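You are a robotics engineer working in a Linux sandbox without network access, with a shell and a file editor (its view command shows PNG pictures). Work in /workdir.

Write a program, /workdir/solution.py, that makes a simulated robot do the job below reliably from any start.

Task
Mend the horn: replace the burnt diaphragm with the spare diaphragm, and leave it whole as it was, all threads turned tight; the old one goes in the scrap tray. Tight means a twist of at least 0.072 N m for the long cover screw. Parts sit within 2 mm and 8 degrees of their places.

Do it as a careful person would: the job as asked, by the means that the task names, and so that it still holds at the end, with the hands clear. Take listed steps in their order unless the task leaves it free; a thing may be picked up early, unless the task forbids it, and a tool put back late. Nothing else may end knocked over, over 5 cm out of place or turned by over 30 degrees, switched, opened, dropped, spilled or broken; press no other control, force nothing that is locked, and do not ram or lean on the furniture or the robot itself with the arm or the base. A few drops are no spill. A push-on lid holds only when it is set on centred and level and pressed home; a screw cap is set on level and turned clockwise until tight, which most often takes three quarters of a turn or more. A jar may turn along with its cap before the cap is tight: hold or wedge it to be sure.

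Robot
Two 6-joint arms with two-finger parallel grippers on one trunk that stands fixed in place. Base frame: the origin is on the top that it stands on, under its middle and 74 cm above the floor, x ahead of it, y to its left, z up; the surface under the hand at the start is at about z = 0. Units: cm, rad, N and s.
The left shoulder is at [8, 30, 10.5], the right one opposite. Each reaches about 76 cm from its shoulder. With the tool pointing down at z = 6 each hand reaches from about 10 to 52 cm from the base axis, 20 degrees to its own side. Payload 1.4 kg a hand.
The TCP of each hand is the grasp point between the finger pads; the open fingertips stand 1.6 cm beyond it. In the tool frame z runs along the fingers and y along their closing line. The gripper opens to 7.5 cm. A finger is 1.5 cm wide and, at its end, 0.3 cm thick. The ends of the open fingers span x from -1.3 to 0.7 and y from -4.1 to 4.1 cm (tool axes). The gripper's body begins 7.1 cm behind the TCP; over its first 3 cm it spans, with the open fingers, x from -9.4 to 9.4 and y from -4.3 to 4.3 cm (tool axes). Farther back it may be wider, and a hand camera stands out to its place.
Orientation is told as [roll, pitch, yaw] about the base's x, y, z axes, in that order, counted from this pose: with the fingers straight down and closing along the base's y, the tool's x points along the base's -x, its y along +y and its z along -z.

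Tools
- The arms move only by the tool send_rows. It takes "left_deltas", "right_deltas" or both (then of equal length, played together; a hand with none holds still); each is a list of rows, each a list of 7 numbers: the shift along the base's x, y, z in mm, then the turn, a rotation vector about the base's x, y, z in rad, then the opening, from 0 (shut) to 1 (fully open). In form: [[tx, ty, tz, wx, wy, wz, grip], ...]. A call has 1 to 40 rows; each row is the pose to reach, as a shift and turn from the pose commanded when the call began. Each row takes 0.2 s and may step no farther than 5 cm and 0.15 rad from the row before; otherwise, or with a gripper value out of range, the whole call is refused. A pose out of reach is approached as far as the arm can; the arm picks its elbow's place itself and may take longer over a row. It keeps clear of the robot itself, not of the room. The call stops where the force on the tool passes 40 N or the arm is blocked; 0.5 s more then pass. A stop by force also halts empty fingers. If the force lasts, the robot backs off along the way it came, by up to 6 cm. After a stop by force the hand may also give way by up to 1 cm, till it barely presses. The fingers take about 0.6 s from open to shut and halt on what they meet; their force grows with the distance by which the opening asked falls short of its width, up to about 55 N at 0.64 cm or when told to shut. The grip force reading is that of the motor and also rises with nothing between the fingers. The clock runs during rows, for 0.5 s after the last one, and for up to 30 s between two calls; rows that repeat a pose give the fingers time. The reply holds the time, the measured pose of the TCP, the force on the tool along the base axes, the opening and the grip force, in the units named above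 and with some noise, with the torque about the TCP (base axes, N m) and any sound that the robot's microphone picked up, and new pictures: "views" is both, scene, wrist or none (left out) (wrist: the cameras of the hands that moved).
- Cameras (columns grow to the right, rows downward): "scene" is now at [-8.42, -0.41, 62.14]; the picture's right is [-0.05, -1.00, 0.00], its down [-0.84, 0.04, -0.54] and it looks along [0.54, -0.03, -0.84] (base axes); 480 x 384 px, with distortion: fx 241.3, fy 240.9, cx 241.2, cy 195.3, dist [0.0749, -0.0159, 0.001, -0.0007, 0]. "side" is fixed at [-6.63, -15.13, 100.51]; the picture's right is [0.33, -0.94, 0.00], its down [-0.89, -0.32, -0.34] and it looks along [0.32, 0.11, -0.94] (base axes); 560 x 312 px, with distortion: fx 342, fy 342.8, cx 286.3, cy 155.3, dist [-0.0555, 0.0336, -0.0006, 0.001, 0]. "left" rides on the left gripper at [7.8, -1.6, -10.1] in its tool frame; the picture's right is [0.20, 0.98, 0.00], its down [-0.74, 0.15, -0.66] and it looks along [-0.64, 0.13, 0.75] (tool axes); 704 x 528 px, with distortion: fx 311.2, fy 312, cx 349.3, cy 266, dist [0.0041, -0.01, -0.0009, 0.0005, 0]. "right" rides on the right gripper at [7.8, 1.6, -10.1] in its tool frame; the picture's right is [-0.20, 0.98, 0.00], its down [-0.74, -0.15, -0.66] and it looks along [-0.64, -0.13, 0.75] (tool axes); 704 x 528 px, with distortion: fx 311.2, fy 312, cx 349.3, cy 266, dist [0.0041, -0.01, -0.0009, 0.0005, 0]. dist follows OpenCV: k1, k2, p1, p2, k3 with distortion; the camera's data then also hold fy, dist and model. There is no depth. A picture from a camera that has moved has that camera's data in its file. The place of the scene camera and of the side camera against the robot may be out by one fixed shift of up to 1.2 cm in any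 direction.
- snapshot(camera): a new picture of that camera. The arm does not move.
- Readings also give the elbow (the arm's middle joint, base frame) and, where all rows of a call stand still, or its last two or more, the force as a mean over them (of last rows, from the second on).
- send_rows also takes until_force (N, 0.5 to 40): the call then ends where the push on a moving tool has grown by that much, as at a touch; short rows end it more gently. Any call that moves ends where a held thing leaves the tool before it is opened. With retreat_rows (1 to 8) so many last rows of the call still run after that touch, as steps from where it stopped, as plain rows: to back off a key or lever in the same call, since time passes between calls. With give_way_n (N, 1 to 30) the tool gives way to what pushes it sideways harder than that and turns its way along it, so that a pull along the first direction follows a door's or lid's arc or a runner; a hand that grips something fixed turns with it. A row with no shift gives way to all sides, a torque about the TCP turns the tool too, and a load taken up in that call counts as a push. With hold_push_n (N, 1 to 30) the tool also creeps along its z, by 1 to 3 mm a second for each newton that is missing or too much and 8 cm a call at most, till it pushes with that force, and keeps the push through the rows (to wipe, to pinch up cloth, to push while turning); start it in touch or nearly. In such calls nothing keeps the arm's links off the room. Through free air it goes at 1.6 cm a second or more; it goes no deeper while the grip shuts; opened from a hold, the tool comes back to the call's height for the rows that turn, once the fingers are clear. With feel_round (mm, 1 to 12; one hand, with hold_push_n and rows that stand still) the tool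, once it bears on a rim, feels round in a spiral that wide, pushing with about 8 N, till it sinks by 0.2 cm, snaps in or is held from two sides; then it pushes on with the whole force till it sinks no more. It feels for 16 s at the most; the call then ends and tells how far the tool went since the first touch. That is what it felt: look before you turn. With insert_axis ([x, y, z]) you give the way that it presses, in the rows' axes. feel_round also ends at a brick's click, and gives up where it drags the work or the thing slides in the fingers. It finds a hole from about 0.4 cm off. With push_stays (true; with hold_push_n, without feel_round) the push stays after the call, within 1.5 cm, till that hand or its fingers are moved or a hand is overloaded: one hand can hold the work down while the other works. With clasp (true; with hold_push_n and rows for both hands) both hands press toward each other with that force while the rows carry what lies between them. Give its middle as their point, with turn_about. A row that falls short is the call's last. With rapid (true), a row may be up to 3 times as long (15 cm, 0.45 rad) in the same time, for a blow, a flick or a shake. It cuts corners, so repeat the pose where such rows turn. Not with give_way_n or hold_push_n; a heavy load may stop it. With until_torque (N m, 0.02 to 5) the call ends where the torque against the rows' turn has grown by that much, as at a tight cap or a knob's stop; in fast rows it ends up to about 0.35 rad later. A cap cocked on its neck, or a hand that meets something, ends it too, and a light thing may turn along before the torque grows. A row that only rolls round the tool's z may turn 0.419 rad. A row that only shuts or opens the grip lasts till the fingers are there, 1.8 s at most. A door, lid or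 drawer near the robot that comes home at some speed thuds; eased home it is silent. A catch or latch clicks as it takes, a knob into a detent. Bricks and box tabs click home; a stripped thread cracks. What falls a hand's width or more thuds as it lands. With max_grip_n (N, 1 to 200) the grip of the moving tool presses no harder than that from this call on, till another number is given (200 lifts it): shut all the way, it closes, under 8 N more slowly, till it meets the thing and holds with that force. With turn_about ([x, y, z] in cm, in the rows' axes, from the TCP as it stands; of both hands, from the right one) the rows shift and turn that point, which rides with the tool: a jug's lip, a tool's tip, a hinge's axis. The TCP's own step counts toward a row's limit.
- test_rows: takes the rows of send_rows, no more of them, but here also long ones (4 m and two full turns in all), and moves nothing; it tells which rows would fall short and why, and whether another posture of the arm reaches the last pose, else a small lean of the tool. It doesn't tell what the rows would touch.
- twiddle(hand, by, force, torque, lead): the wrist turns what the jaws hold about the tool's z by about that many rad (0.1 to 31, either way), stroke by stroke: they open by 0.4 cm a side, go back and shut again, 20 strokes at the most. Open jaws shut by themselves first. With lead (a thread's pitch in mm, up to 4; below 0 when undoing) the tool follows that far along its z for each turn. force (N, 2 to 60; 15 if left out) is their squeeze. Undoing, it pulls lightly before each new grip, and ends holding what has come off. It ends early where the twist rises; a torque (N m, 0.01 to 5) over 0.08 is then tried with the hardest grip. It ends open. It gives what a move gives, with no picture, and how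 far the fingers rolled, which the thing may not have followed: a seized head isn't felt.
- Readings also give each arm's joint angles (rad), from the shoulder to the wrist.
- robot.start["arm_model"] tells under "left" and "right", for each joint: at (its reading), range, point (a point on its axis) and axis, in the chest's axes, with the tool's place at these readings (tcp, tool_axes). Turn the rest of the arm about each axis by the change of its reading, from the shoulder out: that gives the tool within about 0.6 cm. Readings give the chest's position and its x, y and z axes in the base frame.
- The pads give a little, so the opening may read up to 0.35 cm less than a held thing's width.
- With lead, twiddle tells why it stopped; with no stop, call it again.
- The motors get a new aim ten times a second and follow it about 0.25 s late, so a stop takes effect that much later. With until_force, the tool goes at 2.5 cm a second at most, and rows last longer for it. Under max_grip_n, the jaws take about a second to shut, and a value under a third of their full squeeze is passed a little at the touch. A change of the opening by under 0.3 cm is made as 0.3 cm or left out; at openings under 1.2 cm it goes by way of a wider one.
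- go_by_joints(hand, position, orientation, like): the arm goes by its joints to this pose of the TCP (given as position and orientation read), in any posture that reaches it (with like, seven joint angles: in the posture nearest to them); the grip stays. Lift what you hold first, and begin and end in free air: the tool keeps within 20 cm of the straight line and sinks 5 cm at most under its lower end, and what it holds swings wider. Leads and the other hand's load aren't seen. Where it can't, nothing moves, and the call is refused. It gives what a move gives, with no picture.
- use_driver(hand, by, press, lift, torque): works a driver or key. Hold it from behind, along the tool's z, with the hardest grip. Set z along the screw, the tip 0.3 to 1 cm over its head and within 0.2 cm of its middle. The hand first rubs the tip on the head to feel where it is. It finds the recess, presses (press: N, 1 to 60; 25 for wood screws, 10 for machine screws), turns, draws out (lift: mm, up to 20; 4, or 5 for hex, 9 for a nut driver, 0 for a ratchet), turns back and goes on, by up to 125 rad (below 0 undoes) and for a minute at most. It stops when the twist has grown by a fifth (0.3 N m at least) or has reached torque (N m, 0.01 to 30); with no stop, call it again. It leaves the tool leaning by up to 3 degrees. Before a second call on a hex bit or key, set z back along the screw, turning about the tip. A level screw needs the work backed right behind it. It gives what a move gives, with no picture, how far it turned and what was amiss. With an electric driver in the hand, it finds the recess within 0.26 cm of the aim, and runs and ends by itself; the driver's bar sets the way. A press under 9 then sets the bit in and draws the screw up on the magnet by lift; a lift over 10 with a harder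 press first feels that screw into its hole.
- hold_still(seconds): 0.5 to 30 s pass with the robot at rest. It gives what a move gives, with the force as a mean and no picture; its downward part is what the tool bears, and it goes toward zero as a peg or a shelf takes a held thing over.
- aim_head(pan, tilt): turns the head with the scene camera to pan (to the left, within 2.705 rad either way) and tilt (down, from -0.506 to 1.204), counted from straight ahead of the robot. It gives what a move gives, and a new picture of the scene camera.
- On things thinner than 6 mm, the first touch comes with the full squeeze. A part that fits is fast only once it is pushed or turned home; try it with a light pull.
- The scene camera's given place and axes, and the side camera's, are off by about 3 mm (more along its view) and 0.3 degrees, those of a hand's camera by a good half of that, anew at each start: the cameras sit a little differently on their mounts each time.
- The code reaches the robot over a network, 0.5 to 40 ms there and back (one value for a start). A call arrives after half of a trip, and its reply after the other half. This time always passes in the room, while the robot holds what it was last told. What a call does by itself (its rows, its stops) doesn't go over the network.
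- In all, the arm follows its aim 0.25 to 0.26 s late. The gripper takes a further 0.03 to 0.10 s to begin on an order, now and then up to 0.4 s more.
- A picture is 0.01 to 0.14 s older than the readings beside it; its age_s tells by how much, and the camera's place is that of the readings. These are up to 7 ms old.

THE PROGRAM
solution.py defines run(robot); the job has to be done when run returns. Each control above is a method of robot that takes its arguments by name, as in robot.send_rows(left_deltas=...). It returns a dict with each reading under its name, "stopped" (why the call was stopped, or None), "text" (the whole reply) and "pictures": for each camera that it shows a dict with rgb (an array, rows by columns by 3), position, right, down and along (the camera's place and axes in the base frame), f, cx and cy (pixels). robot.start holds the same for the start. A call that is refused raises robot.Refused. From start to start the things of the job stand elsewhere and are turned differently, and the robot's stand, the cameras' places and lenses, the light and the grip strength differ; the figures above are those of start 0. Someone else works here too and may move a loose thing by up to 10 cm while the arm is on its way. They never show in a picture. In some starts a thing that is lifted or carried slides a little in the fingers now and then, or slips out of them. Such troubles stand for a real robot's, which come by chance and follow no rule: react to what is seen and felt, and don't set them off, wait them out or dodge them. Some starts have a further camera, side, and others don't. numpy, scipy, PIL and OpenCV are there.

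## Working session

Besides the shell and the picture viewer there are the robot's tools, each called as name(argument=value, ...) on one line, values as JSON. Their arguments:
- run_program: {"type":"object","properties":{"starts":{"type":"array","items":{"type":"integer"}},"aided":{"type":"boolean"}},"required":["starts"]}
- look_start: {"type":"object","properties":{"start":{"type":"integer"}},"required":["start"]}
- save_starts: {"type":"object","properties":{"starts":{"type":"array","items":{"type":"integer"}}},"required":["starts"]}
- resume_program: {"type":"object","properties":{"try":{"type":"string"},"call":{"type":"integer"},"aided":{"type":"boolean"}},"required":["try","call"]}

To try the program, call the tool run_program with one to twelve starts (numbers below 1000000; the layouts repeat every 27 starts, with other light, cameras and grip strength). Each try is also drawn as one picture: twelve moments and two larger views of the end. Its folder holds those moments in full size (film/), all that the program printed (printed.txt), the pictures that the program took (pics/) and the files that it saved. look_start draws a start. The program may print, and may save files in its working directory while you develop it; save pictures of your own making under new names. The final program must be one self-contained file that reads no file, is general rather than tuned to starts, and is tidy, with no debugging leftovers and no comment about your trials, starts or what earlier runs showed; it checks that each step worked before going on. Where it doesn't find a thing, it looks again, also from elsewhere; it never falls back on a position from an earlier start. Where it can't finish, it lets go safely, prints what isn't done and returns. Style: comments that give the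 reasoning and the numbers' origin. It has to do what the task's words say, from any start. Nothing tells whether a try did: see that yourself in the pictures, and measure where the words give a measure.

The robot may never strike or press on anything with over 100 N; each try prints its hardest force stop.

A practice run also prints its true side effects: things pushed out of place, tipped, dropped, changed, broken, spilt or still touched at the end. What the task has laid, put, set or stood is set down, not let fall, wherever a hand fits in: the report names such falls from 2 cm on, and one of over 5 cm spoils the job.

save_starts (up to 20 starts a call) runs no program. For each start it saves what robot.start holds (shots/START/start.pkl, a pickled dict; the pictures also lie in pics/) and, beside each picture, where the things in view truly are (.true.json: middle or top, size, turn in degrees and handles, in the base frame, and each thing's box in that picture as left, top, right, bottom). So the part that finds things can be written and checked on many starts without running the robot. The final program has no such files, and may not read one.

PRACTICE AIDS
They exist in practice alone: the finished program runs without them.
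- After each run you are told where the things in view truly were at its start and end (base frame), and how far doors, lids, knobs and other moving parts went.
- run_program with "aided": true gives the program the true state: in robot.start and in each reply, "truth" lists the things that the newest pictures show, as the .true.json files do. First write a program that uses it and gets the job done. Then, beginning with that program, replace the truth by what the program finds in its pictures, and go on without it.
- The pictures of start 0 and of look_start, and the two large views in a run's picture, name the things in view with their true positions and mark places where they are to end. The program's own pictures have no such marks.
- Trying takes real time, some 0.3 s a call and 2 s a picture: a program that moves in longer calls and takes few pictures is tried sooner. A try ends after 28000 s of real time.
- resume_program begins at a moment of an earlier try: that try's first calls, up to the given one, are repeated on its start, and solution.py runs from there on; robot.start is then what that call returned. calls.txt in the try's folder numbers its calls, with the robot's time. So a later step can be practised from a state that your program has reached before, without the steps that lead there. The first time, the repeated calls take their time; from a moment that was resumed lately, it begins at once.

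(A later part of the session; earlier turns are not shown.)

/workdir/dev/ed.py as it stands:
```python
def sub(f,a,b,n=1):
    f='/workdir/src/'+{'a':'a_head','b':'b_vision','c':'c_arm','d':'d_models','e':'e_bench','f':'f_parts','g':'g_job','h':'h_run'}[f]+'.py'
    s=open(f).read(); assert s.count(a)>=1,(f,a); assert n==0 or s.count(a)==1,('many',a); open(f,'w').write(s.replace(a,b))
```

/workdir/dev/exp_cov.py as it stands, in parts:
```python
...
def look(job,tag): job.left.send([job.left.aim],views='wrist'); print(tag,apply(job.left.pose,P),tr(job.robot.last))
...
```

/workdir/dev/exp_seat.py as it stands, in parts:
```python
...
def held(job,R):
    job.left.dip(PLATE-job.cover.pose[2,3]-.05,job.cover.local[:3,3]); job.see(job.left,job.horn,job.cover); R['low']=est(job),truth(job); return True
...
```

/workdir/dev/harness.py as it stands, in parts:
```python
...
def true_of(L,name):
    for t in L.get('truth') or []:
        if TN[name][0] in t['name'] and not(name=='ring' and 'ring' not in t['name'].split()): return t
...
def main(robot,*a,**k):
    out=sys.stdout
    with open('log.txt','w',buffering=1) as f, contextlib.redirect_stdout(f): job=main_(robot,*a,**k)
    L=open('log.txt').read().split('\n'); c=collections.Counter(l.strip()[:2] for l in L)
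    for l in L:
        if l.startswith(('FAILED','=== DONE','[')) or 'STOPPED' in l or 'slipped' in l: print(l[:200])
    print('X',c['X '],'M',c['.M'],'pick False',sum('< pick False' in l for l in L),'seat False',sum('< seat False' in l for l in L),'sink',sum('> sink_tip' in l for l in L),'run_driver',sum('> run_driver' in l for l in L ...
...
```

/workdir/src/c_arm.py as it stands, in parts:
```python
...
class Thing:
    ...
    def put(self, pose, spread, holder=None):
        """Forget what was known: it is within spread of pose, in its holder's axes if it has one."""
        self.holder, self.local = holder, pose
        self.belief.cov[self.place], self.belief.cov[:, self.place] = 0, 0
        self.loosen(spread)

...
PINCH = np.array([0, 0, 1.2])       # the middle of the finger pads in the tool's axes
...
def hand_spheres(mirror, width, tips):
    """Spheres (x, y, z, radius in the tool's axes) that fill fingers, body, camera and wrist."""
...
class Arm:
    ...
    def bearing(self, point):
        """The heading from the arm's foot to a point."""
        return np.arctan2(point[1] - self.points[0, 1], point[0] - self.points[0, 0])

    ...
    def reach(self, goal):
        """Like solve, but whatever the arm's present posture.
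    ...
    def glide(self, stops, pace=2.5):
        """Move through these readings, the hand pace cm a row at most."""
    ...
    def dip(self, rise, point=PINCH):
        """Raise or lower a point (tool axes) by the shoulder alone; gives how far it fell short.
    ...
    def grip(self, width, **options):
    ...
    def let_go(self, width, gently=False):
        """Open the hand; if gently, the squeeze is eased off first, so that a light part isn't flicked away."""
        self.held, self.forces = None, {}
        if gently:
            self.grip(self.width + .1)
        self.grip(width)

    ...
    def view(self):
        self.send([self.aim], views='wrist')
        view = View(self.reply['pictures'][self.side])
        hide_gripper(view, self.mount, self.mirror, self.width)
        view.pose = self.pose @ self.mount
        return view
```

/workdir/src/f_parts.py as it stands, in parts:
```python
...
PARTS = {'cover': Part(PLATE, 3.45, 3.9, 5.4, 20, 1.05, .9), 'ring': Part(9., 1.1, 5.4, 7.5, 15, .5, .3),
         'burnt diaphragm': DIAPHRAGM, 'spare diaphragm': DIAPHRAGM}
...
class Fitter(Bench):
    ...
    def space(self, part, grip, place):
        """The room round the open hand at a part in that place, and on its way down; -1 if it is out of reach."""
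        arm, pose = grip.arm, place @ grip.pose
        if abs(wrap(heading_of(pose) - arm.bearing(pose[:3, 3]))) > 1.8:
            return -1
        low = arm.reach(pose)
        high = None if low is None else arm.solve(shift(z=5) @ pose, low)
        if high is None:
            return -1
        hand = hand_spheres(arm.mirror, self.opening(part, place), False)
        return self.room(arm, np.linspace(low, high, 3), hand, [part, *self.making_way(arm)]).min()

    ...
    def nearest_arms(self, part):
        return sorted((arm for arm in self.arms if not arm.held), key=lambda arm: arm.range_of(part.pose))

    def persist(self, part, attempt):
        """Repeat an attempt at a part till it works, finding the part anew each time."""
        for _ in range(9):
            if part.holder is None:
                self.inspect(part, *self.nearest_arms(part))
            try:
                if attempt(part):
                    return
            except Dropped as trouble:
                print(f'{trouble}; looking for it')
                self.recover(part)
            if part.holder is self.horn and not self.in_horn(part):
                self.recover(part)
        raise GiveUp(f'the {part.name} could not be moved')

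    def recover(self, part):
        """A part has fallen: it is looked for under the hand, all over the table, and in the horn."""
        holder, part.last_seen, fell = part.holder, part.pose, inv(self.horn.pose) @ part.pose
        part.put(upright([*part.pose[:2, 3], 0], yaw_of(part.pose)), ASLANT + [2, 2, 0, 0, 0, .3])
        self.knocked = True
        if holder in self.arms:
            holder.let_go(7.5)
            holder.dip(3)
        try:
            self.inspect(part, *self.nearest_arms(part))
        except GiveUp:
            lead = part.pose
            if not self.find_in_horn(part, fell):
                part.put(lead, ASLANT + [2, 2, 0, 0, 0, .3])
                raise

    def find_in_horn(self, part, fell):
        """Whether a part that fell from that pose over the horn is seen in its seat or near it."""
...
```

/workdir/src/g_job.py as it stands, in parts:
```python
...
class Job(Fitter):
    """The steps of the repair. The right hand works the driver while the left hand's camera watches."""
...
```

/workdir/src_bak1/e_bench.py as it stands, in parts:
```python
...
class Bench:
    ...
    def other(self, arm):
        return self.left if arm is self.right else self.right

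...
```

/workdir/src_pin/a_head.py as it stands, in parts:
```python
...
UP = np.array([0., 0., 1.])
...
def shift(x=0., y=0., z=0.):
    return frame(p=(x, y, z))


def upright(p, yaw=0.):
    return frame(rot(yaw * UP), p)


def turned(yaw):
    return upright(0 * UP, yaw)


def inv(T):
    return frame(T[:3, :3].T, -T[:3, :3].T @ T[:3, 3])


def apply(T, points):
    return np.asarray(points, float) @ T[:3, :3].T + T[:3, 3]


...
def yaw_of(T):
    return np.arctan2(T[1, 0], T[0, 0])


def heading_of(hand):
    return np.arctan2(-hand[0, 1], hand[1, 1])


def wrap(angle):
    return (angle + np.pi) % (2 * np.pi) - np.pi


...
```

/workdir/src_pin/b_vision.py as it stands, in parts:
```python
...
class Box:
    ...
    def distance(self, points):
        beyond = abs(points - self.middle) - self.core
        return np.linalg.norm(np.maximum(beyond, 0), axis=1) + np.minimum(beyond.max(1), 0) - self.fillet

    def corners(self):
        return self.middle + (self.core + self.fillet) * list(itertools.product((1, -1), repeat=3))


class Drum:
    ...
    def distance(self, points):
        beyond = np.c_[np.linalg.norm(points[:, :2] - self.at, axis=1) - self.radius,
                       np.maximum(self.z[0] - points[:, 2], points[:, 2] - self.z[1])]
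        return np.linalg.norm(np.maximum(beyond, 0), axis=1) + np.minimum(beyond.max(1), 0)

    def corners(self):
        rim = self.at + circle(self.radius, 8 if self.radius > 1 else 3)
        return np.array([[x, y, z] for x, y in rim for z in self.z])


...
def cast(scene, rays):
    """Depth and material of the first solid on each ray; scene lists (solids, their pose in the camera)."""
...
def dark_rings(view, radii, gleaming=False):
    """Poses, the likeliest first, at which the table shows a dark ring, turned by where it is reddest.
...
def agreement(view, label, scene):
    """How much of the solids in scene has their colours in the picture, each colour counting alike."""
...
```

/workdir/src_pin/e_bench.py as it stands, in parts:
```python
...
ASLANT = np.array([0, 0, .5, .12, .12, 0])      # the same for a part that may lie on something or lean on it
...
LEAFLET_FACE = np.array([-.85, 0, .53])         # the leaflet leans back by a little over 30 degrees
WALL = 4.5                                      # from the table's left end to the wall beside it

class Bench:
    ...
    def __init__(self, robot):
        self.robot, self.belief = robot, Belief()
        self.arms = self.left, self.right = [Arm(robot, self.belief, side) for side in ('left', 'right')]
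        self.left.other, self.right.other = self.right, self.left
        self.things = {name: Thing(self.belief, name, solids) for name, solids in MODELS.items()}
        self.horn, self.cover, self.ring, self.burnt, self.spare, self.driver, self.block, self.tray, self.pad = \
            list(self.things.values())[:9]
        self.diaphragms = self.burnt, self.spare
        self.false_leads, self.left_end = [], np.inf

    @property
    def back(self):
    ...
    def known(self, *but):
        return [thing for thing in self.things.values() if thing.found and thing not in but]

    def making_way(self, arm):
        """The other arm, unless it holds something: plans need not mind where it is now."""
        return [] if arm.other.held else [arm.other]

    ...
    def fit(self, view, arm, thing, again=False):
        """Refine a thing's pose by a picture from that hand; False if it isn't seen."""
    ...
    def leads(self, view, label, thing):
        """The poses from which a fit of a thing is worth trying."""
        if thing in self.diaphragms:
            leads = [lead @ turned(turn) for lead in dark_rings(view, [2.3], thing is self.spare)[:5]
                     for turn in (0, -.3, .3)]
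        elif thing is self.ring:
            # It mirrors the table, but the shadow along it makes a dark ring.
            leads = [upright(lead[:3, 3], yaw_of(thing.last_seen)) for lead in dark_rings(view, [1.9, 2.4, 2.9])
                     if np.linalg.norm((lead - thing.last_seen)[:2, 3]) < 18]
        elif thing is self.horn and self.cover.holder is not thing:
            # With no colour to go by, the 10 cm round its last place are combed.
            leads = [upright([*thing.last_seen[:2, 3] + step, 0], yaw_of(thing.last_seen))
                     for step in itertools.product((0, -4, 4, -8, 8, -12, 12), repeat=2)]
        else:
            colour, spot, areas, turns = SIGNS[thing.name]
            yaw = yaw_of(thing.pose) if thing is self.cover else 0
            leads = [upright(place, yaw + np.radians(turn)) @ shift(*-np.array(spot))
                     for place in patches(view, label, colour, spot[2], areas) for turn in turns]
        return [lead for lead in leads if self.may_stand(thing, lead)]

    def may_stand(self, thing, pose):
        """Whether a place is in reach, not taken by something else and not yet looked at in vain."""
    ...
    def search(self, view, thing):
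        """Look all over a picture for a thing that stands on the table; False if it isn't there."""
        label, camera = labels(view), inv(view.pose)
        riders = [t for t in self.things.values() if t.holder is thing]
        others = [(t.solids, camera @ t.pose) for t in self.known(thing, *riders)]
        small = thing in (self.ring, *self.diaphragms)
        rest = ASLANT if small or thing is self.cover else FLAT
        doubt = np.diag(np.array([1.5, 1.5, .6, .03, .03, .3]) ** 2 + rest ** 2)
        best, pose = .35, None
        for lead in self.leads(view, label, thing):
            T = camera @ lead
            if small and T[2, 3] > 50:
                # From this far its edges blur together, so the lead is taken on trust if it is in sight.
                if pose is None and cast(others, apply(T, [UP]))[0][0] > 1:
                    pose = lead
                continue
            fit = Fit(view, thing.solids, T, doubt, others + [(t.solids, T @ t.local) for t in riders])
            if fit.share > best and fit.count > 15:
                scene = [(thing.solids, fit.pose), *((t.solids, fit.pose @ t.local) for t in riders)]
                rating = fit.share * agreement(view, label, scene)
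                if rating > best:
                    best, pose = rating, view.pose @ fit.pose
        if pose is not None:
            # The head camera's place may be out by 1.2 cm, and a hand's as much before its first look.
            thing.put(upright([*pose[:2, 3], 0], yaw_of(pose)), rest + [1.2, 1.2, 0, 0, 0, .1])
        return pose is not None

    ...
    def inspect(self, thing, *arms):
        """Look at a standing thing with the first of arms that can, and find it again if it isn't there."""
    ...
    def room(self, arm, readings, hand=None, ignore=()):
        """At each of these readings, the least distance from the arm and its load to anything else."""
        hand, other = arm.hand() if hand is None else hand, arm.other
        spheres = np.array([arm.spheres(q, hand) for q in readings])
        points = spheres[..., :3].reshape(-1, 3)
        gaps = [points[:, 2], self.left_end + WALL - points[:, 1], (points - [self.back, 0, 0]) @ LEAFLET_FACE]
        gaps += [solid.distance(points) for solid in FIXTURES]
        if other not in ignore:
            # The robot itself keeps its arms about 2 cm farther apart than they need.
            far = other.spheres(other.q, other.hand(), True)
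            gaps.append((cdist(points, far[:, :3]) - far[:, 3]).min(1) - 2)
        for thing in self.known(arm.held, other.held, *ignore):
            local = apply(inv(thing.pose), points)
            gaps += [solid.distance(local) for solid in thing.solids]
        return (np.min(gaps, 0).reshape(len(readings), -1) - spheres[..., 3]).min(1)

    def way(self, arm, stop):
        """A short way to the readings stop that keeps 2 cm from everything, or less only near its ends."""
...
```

```bash
cd /workdir && cat src/d_models.py; cat dev/exp_drop.py; cat dev/lib.py | head -40; cat dev/py.sh dev/build.py
```

```text
# ---------------------------------------------------------------- models
# Sizes were measured from pictures taken all round each thing.

# The horn: origin on the table under its axis, x toward the far screw, red dot toward -y.
PLATE = 7.8
BOLTS = [4.1 * np.array([np.cos(a), np.sin(a)]) for a in np.radians([0, 120, -120])]
HORN = [Box('black', 6, 8, (0, .4), trim=1, step=.5),
        Drum('black', 4.8, (0, 1.6), edges=''), Drum('black', 3., (0, 4.8), edges=''),
        Drum('steel', 5., (4.8, 5.4)), Drum('black', 5.2, (5.4, 7)), Drum('steel', 5., (7, PLATE)),
        Drum('steel', 3.45, (PLATE, PLATE + .35), bore=2.94, edges=''),
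        Drum('red', .36, (PLATE, PLATE + .01), (0, -4.46), edges='t', step=.15),
        Drum('black', 1.76, (PLATE, PLATE + .01), edges='t'),
        *[Drum('black', .23, (PLATE, PLATE + .01), at, edges='t') for at in BOLTS]]

# The horn's parts, each with its origin in the middle of its underside.
LUG = 2.49
SHELL = [Drum('blue', 3.955, (0, 2.41)), Drum('blue', 1.945, (2.2, 3.75), edges='s'),
         Drum('blue', 1.795, (3, 4), edges='t'), *[Drum('blue', .725, (0, LUG), at) for at in BOLTS]]
COVER = [*SHELL, *[Drum('chrome', .45, (LUG, 3.3), at, edges='') for at in BOLTS]]
SCREW_HEAD = [Drum('bright', .45, (0, .3), step=.05), Drum('bright', .36, (.3, .4), edges='t', step=.05)]
RING = [Drum('bright', 2.8, (-.03, .87), bore=2.08, edges='tbsij', step=.2)]
FRAME = [Drum('black', 2.8, (.03, 1.17), bore=1.83, step=.2), Drum('black', 2., (1, 1.33), bore=1.83, edges='i'),
         Box('red', .43, (-3.5, -2.6), (.03, .84), step=.12), Box('bright', .43, (2.6, 3.5), (.03, .84), step=.12)]
SPARE = [*FRAME, Drum('gold', 1.63, (0, 1.04), edges='')]
BURNT = [*FRAME, Drum('black', 1.83, (0, 1.04), edges='')]

# The driver: origin at its tip, z up the shaft, the way bar's green end toward +y.
BAR = 10.25
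DRIVER = [Box('green', 2.09, 2.09, (11.22, 22), fillet=.6), Box('black', 2.11, 1.3, (12.66, 19.09), step=.2),
          Drum('black', 1.43, (9.6, 11.22), edges='s', step=.15), Drum('black', 1., (8.6, 9.6), edges=''),
          Box('green', .4, (0, 3), (BAR - .5, BAR + .5), step=0), Box('red', .4, (-3, 0), (BAR - .5, BAR + .5), step=0),
          Rod(.3, (2.3, 8.6)), Rod(.27, (.5, 2.3))]

# The other things, each with its origin on the table under its middle. The tool block lies along x
# and has the plain screwdriver in its far hole; STAND is the place of the driver's tip in it.
STAND = np.array([-4.15, 0, .6])
BLOCK = [Box('wood', 9.5, 3.5, (0, 7), step=.5), Drum('chrome', .3, (7, 10), (4.15, 0), edges=''),
         Drum('yellow', 1.5, (10, 19.6), (4.15, 0), edges='')]
TRAY = [Box('red', 6.2, 6.2, (0, .4), step=0),
        *[Box('red', x, y, (0, 3), trim=.5, step=.5) for wall in ((-6.5, -6.2), (6.2, 6.5))
          for x, y in ((wall, 6.5), (6.5, wall))]]
SCREW_BLOCK = [Box('wood', 2, 4.8, (0, 2.6))]
PAD = [Box('pink', 4, 4, (0, .8))]
BOTTLE = [Drum('bright', 1.7, (0, 6), edges='s'), Drum('blue', .95, (6.4, 8.2))]

MODELS = {'horn': HORN, 'cover': COVER, 'ring': RING, 'burnt diaphragm': BURNT, 'spare diaphragm': SPARE,
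          'driver': DRIVER, 'tool block': BLOCK, 'scrap tray': TRAY, 'pad': PAD,
          'screw block': SCREW_BLOCK, 'bottle': BOTTLE}

# How a thing is picked out where its place isn't known: the colour of a patch on it, the patch's
# middle in the thing's axes, its area in cm2, and the turns in degrees from which a fit is tried.
SIGNS = {
    'horn': ('blue', (0, 0, 10), (20, 110), (-30, 0, 30)),
    'tool block': ('wood', (0, 0, 5), (50, 400), (-60, -40, -20, 0, 20, 40, 60)),
    'scrap tray': ('red', (0, 0, 1.5), (50, 260), (-30, 0, 30)),
    'screw block': ('wood', (0, 0, 1.5), (20, 80), (-60, -30, 0, 30, 60, 90)),
    'pad': ('pink', (0, 0, .6), (20, 90), (-30, 0, 30)),
    'bottle': ('blue', (0, 0, 7.5), (1.5, 9), (0,)),
    'cover': ('blue', (0, 0, 2), (20, 110), (-40, 0, 40))}

# The robot's own fixed parts: the post of the head with its flange, and the foot of each arm with
# the space over its mounting plate that the robot keeps the hands out of (mapped with test_rows).
FIXTURES = [Drum('black', 3.5, (0, 70)), Drum('black', 6, (0, 2)),
            *[Drum('black', 5.5, (0, 15), (6, y)) for y in (30, -30)],
            *[Box('black', (1, 9.5), (y - 9.7, y + 9.7), (0, 4.8)) for y in (30, -30)]]
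from harness import *
def run(robot,state,step,plan):
    """plan: list of (part name, fraction of the first carry at which the fingers open, or a place)"""
    plan=list(plan); _travel=Job.travel
    def travel(job,arm,goal):
        if plan and arm.held and arm.held.name==plan[0][0]:
            name,where=plan.pop(0); part=arm.held
            if isinstance(where,float): arm.glide([arm.q+where*(job.way(arm,goal if goal.shape==(6,) else arm.reach(goal))[0]-arm.q)])
            else:
                p=apply(job.things[where[0]].pose,where[1]); _travel(job,arm,upright(p,arm.bearing(p)-heading_of(inv(part.local)))@inv(part.local))
            print('[drop]',name,part.pose[:3,3]); arm.grip(7.5); 
            try: arm.grip(0)
            finally: print('[fell]',{k:v for k,v in (true_of(job.robot.snapshot(camera='scene'),name) or {}).items() if k in('centre','yaw','tilt')})
        _travel(job,arm,goal)
    Job.travel=travel
    main(robot,state,*step)
import sys,glob,pickle,time,os,json
sys.path.insert(0,'/workdir/dev')
for _f in sorted(glob.glob('/workdir/src/[a-h]_*.py')): exec(compile(open(_f).read(),_f,'exec'))
np.set_printoptions(suppress=True,precision=2,linewidth=190)
def draw(v,Fs,sc=2,pad=25,flip=True):
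    im=cv2.resize(np.clip(v.rgb[:,:,::-1]*np.where(v.hidden,.7,1.25)[...,None],0,255).astype(np.uint8),None,fx=sc,fy=sc,interpolation=cv2.INTER_CUBIC)
    al=[]
    for F in (Fs if isinstance(Fs,list) else [Fs]):
        if not hasattr(F,'points'): continue
        uv=v.pixel(apply(F.pose,F.points)); al.append(uv)
        for p,g in zip(uv,F.good): cv2.circle(im,tuple(np.round(((p+.5)*sc-.5)*16).astype(int)),14,(0,255,0) if g else (0,0,255),-1,cv2.LINE_AA,4)
    if al:
        uv=np.vstack(al); lo=np.maximum((uv.min(0)-pad)*sc,0).astype(int); hi=((uv.max(0)+pad)*sc).astype(int)
        if (hi>lo+4).all() and lo[0]<im.shape[1] and lo[1]<im.shape[0]: im=im[lo[1]:hi[1],lo[0]:hi[0]]
    return np.ascontiguousarray(im[::-1,::-1] if flip else im)
def sheet(ims,path,cols=4,size=480,labels=None):
    rows=(len(ims)+cols-1)//cols; M=np.zeros((rows*size,cols*size,3),np.uint8)
    for k,i in enumerate(ims):
        s=size/max(i.shape[:2]); i=cv2.resize(i,None,fx=s,fy=s,interpolation=cv2.INTER_AREA if s<1 else cv2.INTER_CUBIC)[:size,:size].copy()
        if labels: cv2.putText(i,str(labels[k]),(3,14),0,.5,(0,255,255),1)
        M[k//cols*size:k//cols*size+i.shape[0],k%cols*size:k%cols*size+i.shape[1]]=i
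    cv2.imwrite(path,M)
def cov(t,r): return np.diag(np.r_[[t]*3,[r]*3]**2)
def calib(V,Ts,fn,p0,sig,rounds=5,others=None,doubts=None):
    """bundle adjust model parameters; Ts = first guesses of the model in each camera"""
    from scipy.spatial import cKDTree
    names=list(p0); p=dict(p0); G=list(Ts); others=others or [()]*len(V); doubts=doubts or [cov(.5,.05)]*len(V)
    for it in range(rounds):
        F=[Fit(v,fn(p),g,d,o,start=None if it==0 else T) for v,T,g,o,d in zip(V,Ts,G,others,doubts)]; Ts=[f.pose for f in F]
        s=np.array([sig.get(n,sig['*']) for n in names]); H=np.diag(1/s**2); b=np.array([p0[n]-p[n] for n in names])/s**2
        for v,T,g,o,d in zip(V,Ts,G,others,doubts):
            E=Edges(v,fn(p),T,o)
            if len(E.points)<12: continue
            reach=[7,5,4,3,2.5,2.5,2.5,2.5][min(it,7)]
            aims,tr=match(v,E.pixels,E.normals,E.weights,reach,E.shiny); px,J=pixel_slopes(v,T,E.points,E.normals); r=((aims-px)*E.normals).sum(1)
            w=tr/(1+(3*r/reach)**2)**2/.5**2; A=[]
            base=np.vstack([x.outline(inv(T)[:3,3]) for x in fn(p)])
            for n in names:
                q=dict(p); q[n]+=.01; rows=np.vstack([x.outline(inv(T)[:3,3]) for x in fn(q)])
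                if len(rows)!=len(base): q[n]-=.02; rows=np.vstack([x.outline(inv(T)[:3,3]) for x in fn(q)])
cd /workdir/dev; PYTHONPATH=/workdir/dev:$PYTHONPATH python "$@"
import glob,sys
def text(parts='abcdefgh'):
    return ''.join(open(f).read() for f in sorted(glob.glob('/workdir/src/[%s]_*.py'%parts)))
if __name__=='__main__':
    open('/workdir/solution.py','w').write(text())
```

```bash
cd /workdir && for f in $(grep -l "slipped" runs/0[5-9]*/printed.txt); do d=$(dirname $f); if ! grep -q "\[drop\]" $f; then echo "$(basename $d): $(grep -o -E 'the [a-z ]+ slipped|^FAILED.{0,110}|^Stopped[^.]*|=== DONE' $f | sed 's/ slipped//; s/^the //' | tr '\n' ';')"; fi; done; ls -d runs/0[5-9]* | wc -l
```

```text
052_start15: cover;
054_start8: spare diaphragm;FAILED put in the spare diaphragm GiveUp('the spare diaphragm is nowhere to be seen');
057_start24: ring;ring;burnt diaphragm;ring;=== DONE;
057_start25: ring;ring;FAILED put in the ring GiveUp('the ring could not be moved');
062_start7: ring;=== DONE;
064_start56: cover;FAILED take off the cover GiveUp('the cover is nowhere to be seen');
064_start72: ring;cover;=== DONE;
071_start101: cover;=== DONE;
071_start104: ring;=== DONE;
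071_start55: cover;=== DONE;
071_start58: spare diaphragm;=== DONE;
072_start206: cover;
072_start207: ring;
072_start209: ring;ring;
075_start201: spare diaphragm;FAILED tighten the cover screws GiveUp('screw 1 is missing or could not be turned');
075_start206: cover;cover;FAILED tighten the cover screws GiveUp('screw 2 is missing or could not be turned');
075_start58: cover;=== DONE;
085_start305: burnt diaphragm;=== DONE;
085_start309: cover;FAILED tighten the cover screws GiveUp('screw 3 is missing or could not be turned');
089_start321: cover;=== DONE;
090_start333: ring;burnt diaphragm;Stopped: the burnt diaphragm can not be seen well;
166
```

```bash
cd /workdir && cat dev/ed.py && cat > /tmp/e1.py <<'EOF'
from ed import sub
sub('e','''        self.false_leads, self.left_end = [], np.inf
''','''        self.false_leads, self.left_end = [], np.inf
        self.piled = []     # the parts that may have fallen on top of another
''')
sub('e','''    def making_way(self, arm):''','''    def gaps(self, points, *but):
        """The distances from these points to each solid of the known things."""
        return [solid.distance(local) for thing in self.known(*but)
                for local in [apply(inv(thing.pose), points)] for solid in thing.solids]

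    def making_way(self, arm):''')
sub('e','''        for thing in self.known(arm.held, other.held, *ignore):
            local = apply(inv(thing.pose), points)
            gaps += [solid.distance(local) for solid in thing.solids]
''','''        gaps += self.gaps(points, arm.held, other.held, *ignore)
''')
sub('e','''            leads = [lead @ turned(turn) for lead in dark_rings(view, [2.3], thing is self.spare)[:5]
                     for turn in (0, -.3, .3)]
''','''            # In a pile, the red tab that shows best may be that of the diaphragm beneath.
            turns = np.radians(range(0, 360, 20)) if thing in self.piled else (0, -.3, .3)
            leads = [lead @ turned(turn) for lead in dark_rings(view, [2.3], thing is self.spare)[:5] for turn in turns]
''')
sub('e','''        return [lead for lead in leads if self.may_stand(thing, lead)]
''','''        if thing in self.piled:
            leads = [lead if self.may_stand(thing, lead) else shift(z=PILE) @ lead for lead in leads]
        return [lead for lead in leads if self.may_stand(thing, lead)]
''')
sub('e','''WALL = 4.5  ''','''PILE = 1.1                                      # about the height of a ring or diaphragm for a part to lie on
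WALL = 4.5  ''')
sub('e','''            if fit.share > best and fit.count > 15:
                scene = [(thing.solids, fit.pose), *((t.solids, fit.pose @ t.local) for t in riders)]
                rating = fit.share * agreement(view, label, scene)
                if rating > best:
                    best, pose = rating, view.pose @ fit.pose
        if pose is not None:
            # The head camera's place may be out by 1.2 cm, and a hand's as much before its first look.
            thing.put(upright([*pose[:2, 3], 0], yaw_of(pose)), rest + [1.2, 1.2, 0, 0, 0, .1])
''','''            fitted = view.pose @ fit.pose
            # A fit that sinks from the top of a pile to the table has only found the part beneath.
            sunk = small and lead[2, 3] > 0 and fitted[2, 3] < PILE / 2
            if fit.share > best and fit.count > 15 and not sunk:
                scene = [(thing.solids, fit.pose), *((t.solids, fit.pose @ t.local) for t in riders)]
                rating = fit.share * agreement(view, label, scene)
                if rating > best:
                    best, pose = rating, upright([*fitted[:2, 3], lead[2, 3]], yaw_of(fitted))
        if pose is not None:
            # The head camera's place may be out by 1.2 cm, and a hand's as much before its first look.
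            thing.put(pose, rest + [1.2, 1.2, 0, 0, 0, .1])
''')
sub('f','''        """The room round the open hand at a part in that place, and on its way down; -1 if it is out of reach."""
        arm, pose = grip.arm, place @ grip.pose
        if abs(wrap(heading_of(pose) - arm.bearing(pose[:3, 3]))) > 1.8:
            return -1
''','''        """The room round the open hand at a part in that place, and on its way down.

        It is -1 if the hand can't reach there, or if its fingers would close on something else too.
        """
        arm, pose, opening = grip.arm, place @ grip.pose, self.opening(part, place)
        between = apply(pose, PINCH + np.outer(np.linspace(-.5, .5, 16), [0, opening, 0]))
        if abs(wrap(heading_of(pose) - arm.bearing(pose[:3, 3]))) > 1.8 or np.min(self.gaps(between, part)) < .6:
            return -1
''')
sub('f','''        hand = hand_spheres(arm.mirror, self.opening(part, place), False)
''','''        hand = hand_spheres(arm.mirror, opening, False)
''')
sub('f','''    def persist(self, part, attempt):
        """Repeat an attempt at a part till it works, finding the part anew each time."""
        for _ in range(9):
            if part.holder is None:
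                self.inspect(part, *self.nearest_arms(part))
''','''    def inspect_neighbours(self, part):
        """Look again at what stands close beside a part."""
        for thing in self.known(part):
            away = np.linalg.norm((thing.pose - part.pose)[:2, 3])
            if thing.holder is None and 3.5 < away < abs(thing.corners[:, :2]).max() + 8:
                with contextlib.suppress(GiveUp):
                    self.inspect(thing, *self.nearest_arms(thing))

    def persist(self, part, attempt):
        """Repeat an attempt at a part till it works, finding the part anew each time."""
        for _ in range(9):
            if part.holder is None:
                self.inspect(part, *self.nearest_arms(part))
                # A fall or a failed grip may have pushed other things too.
                if self.knocked or self.failed:
                    self.inspect_neighbours(part)
''')
sub('f','''        """A part has fallen: it is looked for under the hand, all over the table, and in the horn."""
        holder, part.last_seen, fell = part.holder, part.pose, inv(self.horn.pose) @ part.pose
        part.put(upright([*part.pose[:2, 3], 0], yaw_of(part.pose)), ASLANT + [2, 2, 0, 0, 0, .3])
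        self.knocked = True
        if holder in self.arms:
            holder.let_go(7.5)
            holder.dip(3)
        try:
            self.inspect(part, *self.nearest_arms(part))
        except GiveUp:
            lead = part.pose
            if not self.find_in_horn(part, fell):
                part.put(lead, ASLANT + [2, 2, 0, 0, 0, .3])
                raise
''','''        """A part has fallen: it is looked for under the hand, all over the table, in the horn and on other parts."""
        holder, part.last_seen, fell = part.holder, part.pose, inv(self.horn.pose) @ part.pose
        under_hand = upright([*part.pose[:2, 3], 0], yaw_of(part.pose)), ASLANT + [2, 2, 0, 0, 0, .3]
        part.put(*under_hand)
        self.knocked = True
        if holder in self.arms:
            holder.let_go(7.5)
            holder.dip(3)
        try:
            self.inspect(part, *self.nearest_arms(part))
        except GiveUp:
            if not self.find_in_horn(part, fell):
                part.put(*under_hand)
                self.piled.append(part)
                self.inspect(part, *self.nearest_arms(part))
''')
EOF
bash dev/py.sh /tmp/e1.py && awk 'length>120' src/*.py
```

```text
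def sub(f,a,b,n=1):
    f='/workdir/src/'+{'a':'a_head','b':'b_vision','c':'c_arm','d':'d_models','e':'e_bench','f':'f_parts','g':'g_job','h':'h_run'}[f]+'.py'
    s=open(f).read(); assert s.count(a)>=1,(f,a); assert n==0 or s.count(a)==1,('many',a); open(f,'w').write(s.replace(a,b))
```

```bash
cd /workdir && cat > /tmp/e2.py <<'EOF'
from ed import sub
sub('e','''            T = camera @ lead
            if small and T[2, 3] > 50:
                # From this far its edges blur together, so the lead is taken on trust if it is in sight.
                if pose is None and cast(others, apply(T, [UP]))[0][0] > 1:
''','''            T, on_pile = camera @ lead, small and lead[2, 3] > 0
            if small and T[2, 3] > 50:
                # From this far its edges blur together, so the lead is taken on trust if it is in sight.
                if pose is None and not on_pile and cast(others, apply(T, [UP]))[0][0] > 1:
''')
sub('e','''            sunk = small and lead[2, 3] > 0 and fitted[2, 3] < PILE / 2
            if fit.share > best and fit.count > 15 and not sunk:
''','''            if fit.share > best and fit.count > 15 and not (on_pile and fitted[2, 3] < PILE / 2):
''')
EOF
bash dev/py.sh /tmp/e2.py; cat > dev/exp_slip.py <<'EOF'
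from harness import *
import re
# plans: (part, which carry of that part (0 = first), where): where = share of the way, or (thing, offset in its axes)
def run(robot,plans):
    print('[cwd]',os.getcwd())
    key=int(sum(robot.start['pictures']['scene']['position'])*1e4)
    os.makedirs('/workdir/dev/tickets',exist_ok=True)
    for k in range(99):
        try: os.close(os.open('/workdir/dev/tickets/%d'%k,os.O_CREAT|os.O_EXCL)); break
        except FileExistsError: pass
    plan=list(plans[k%len(plans)]); print('[plan]',k,plan); arm_up(plan); main(robot)
def arm_up(plan):
    _travel=Job.travel; _steps=Job.steps; now=[0]
    def steps(job):
        def wrap_(k,f):
            def g(): now[0]=k; return f()
            return g
        return [(n,wrap_(k,f)) for k,(n,f) in enumerate(_steps(job))]
    Job.steps=steps
    def travel(job,arm,goal):
        if plan and arm.held and arm.held.name in PARTS and now[0]==plan[0][0]:
            _,where=plan.pop(0); part=arm.held
            if isinstance(where,float): arm.glide([arm.q+where*(job.way(arm,goal if goal.shape==(6,) else arm.reach(goal))[0]-arm.q)])
            else:
                p=apply(job.things[where[0]].pose,where[1])
                for turn in (0,.4,-.4,.8,-.8):
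                    q=arm.reach(upright(p,arm.bearing(p)+turn-heading_of(inv(part.local)))@inv(part.local))
                    if q is not None and job.room(arm,[q])[0]>1: _travel(job,arm,q); break
            print('[drop]',part.name,part.pose[:3,3]); arm.grip(7.5)
            try: arm.grip(0)
            finally: print('[fell]',{k:v for k,v in (true_of(job.robot.snapshot(camera=arm.side),part.name) or {}).items() if k in('centre','yaw','tilt')})
        _travel(job,arm,goal)
    Job.travel=travel
EOF
cat > solution.py <<'EOF'
import sys; sys.path.insert(0,'/workdir/dev')
import exp_slip
S,T,R='spare diaphragm','scrap tray','ring'
PLANS=[[(5,(T,(9.6,2,6))),(6,(S,(0,0,5)))],
       [(5,(S,(0,0,5))),(7,(R,(0,0,5)))],
       [(5,(T,(0,9.6,6))),(6,(R,(.5,0,5)))],
       [(5,(T,(-2,-9.6,6))),(6,(S,(1,1,5)))],
       [(4,(T,(0,0,6))),(5,(S,(1,1,5)))],
       [(5,(T,(2,2,6))),(7,(R,(1,-1,5)))],
       [(4,(S,(3,2,6))),(6,(S,(3.5,0,5)))],
       [(4,.5),(5,.5),(6,.5)],
       [(7,.3),(8,.3),(9,.3)],
       [(4,.25),(5,.25),(6,.25)],
       [(7,.7),(8,.7),(9,.7)],
       [(5,(S,(3.5,0,5))),(7,(T,(9.8,0,6)))]]
def run(robot):
    exp_slip.run(robot,PLANS)
EOF
rm -rf dev/tickets; python -c "
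import sys; sys.path.insert(0,'dev'); import solution"
```

```text
(no output)
```

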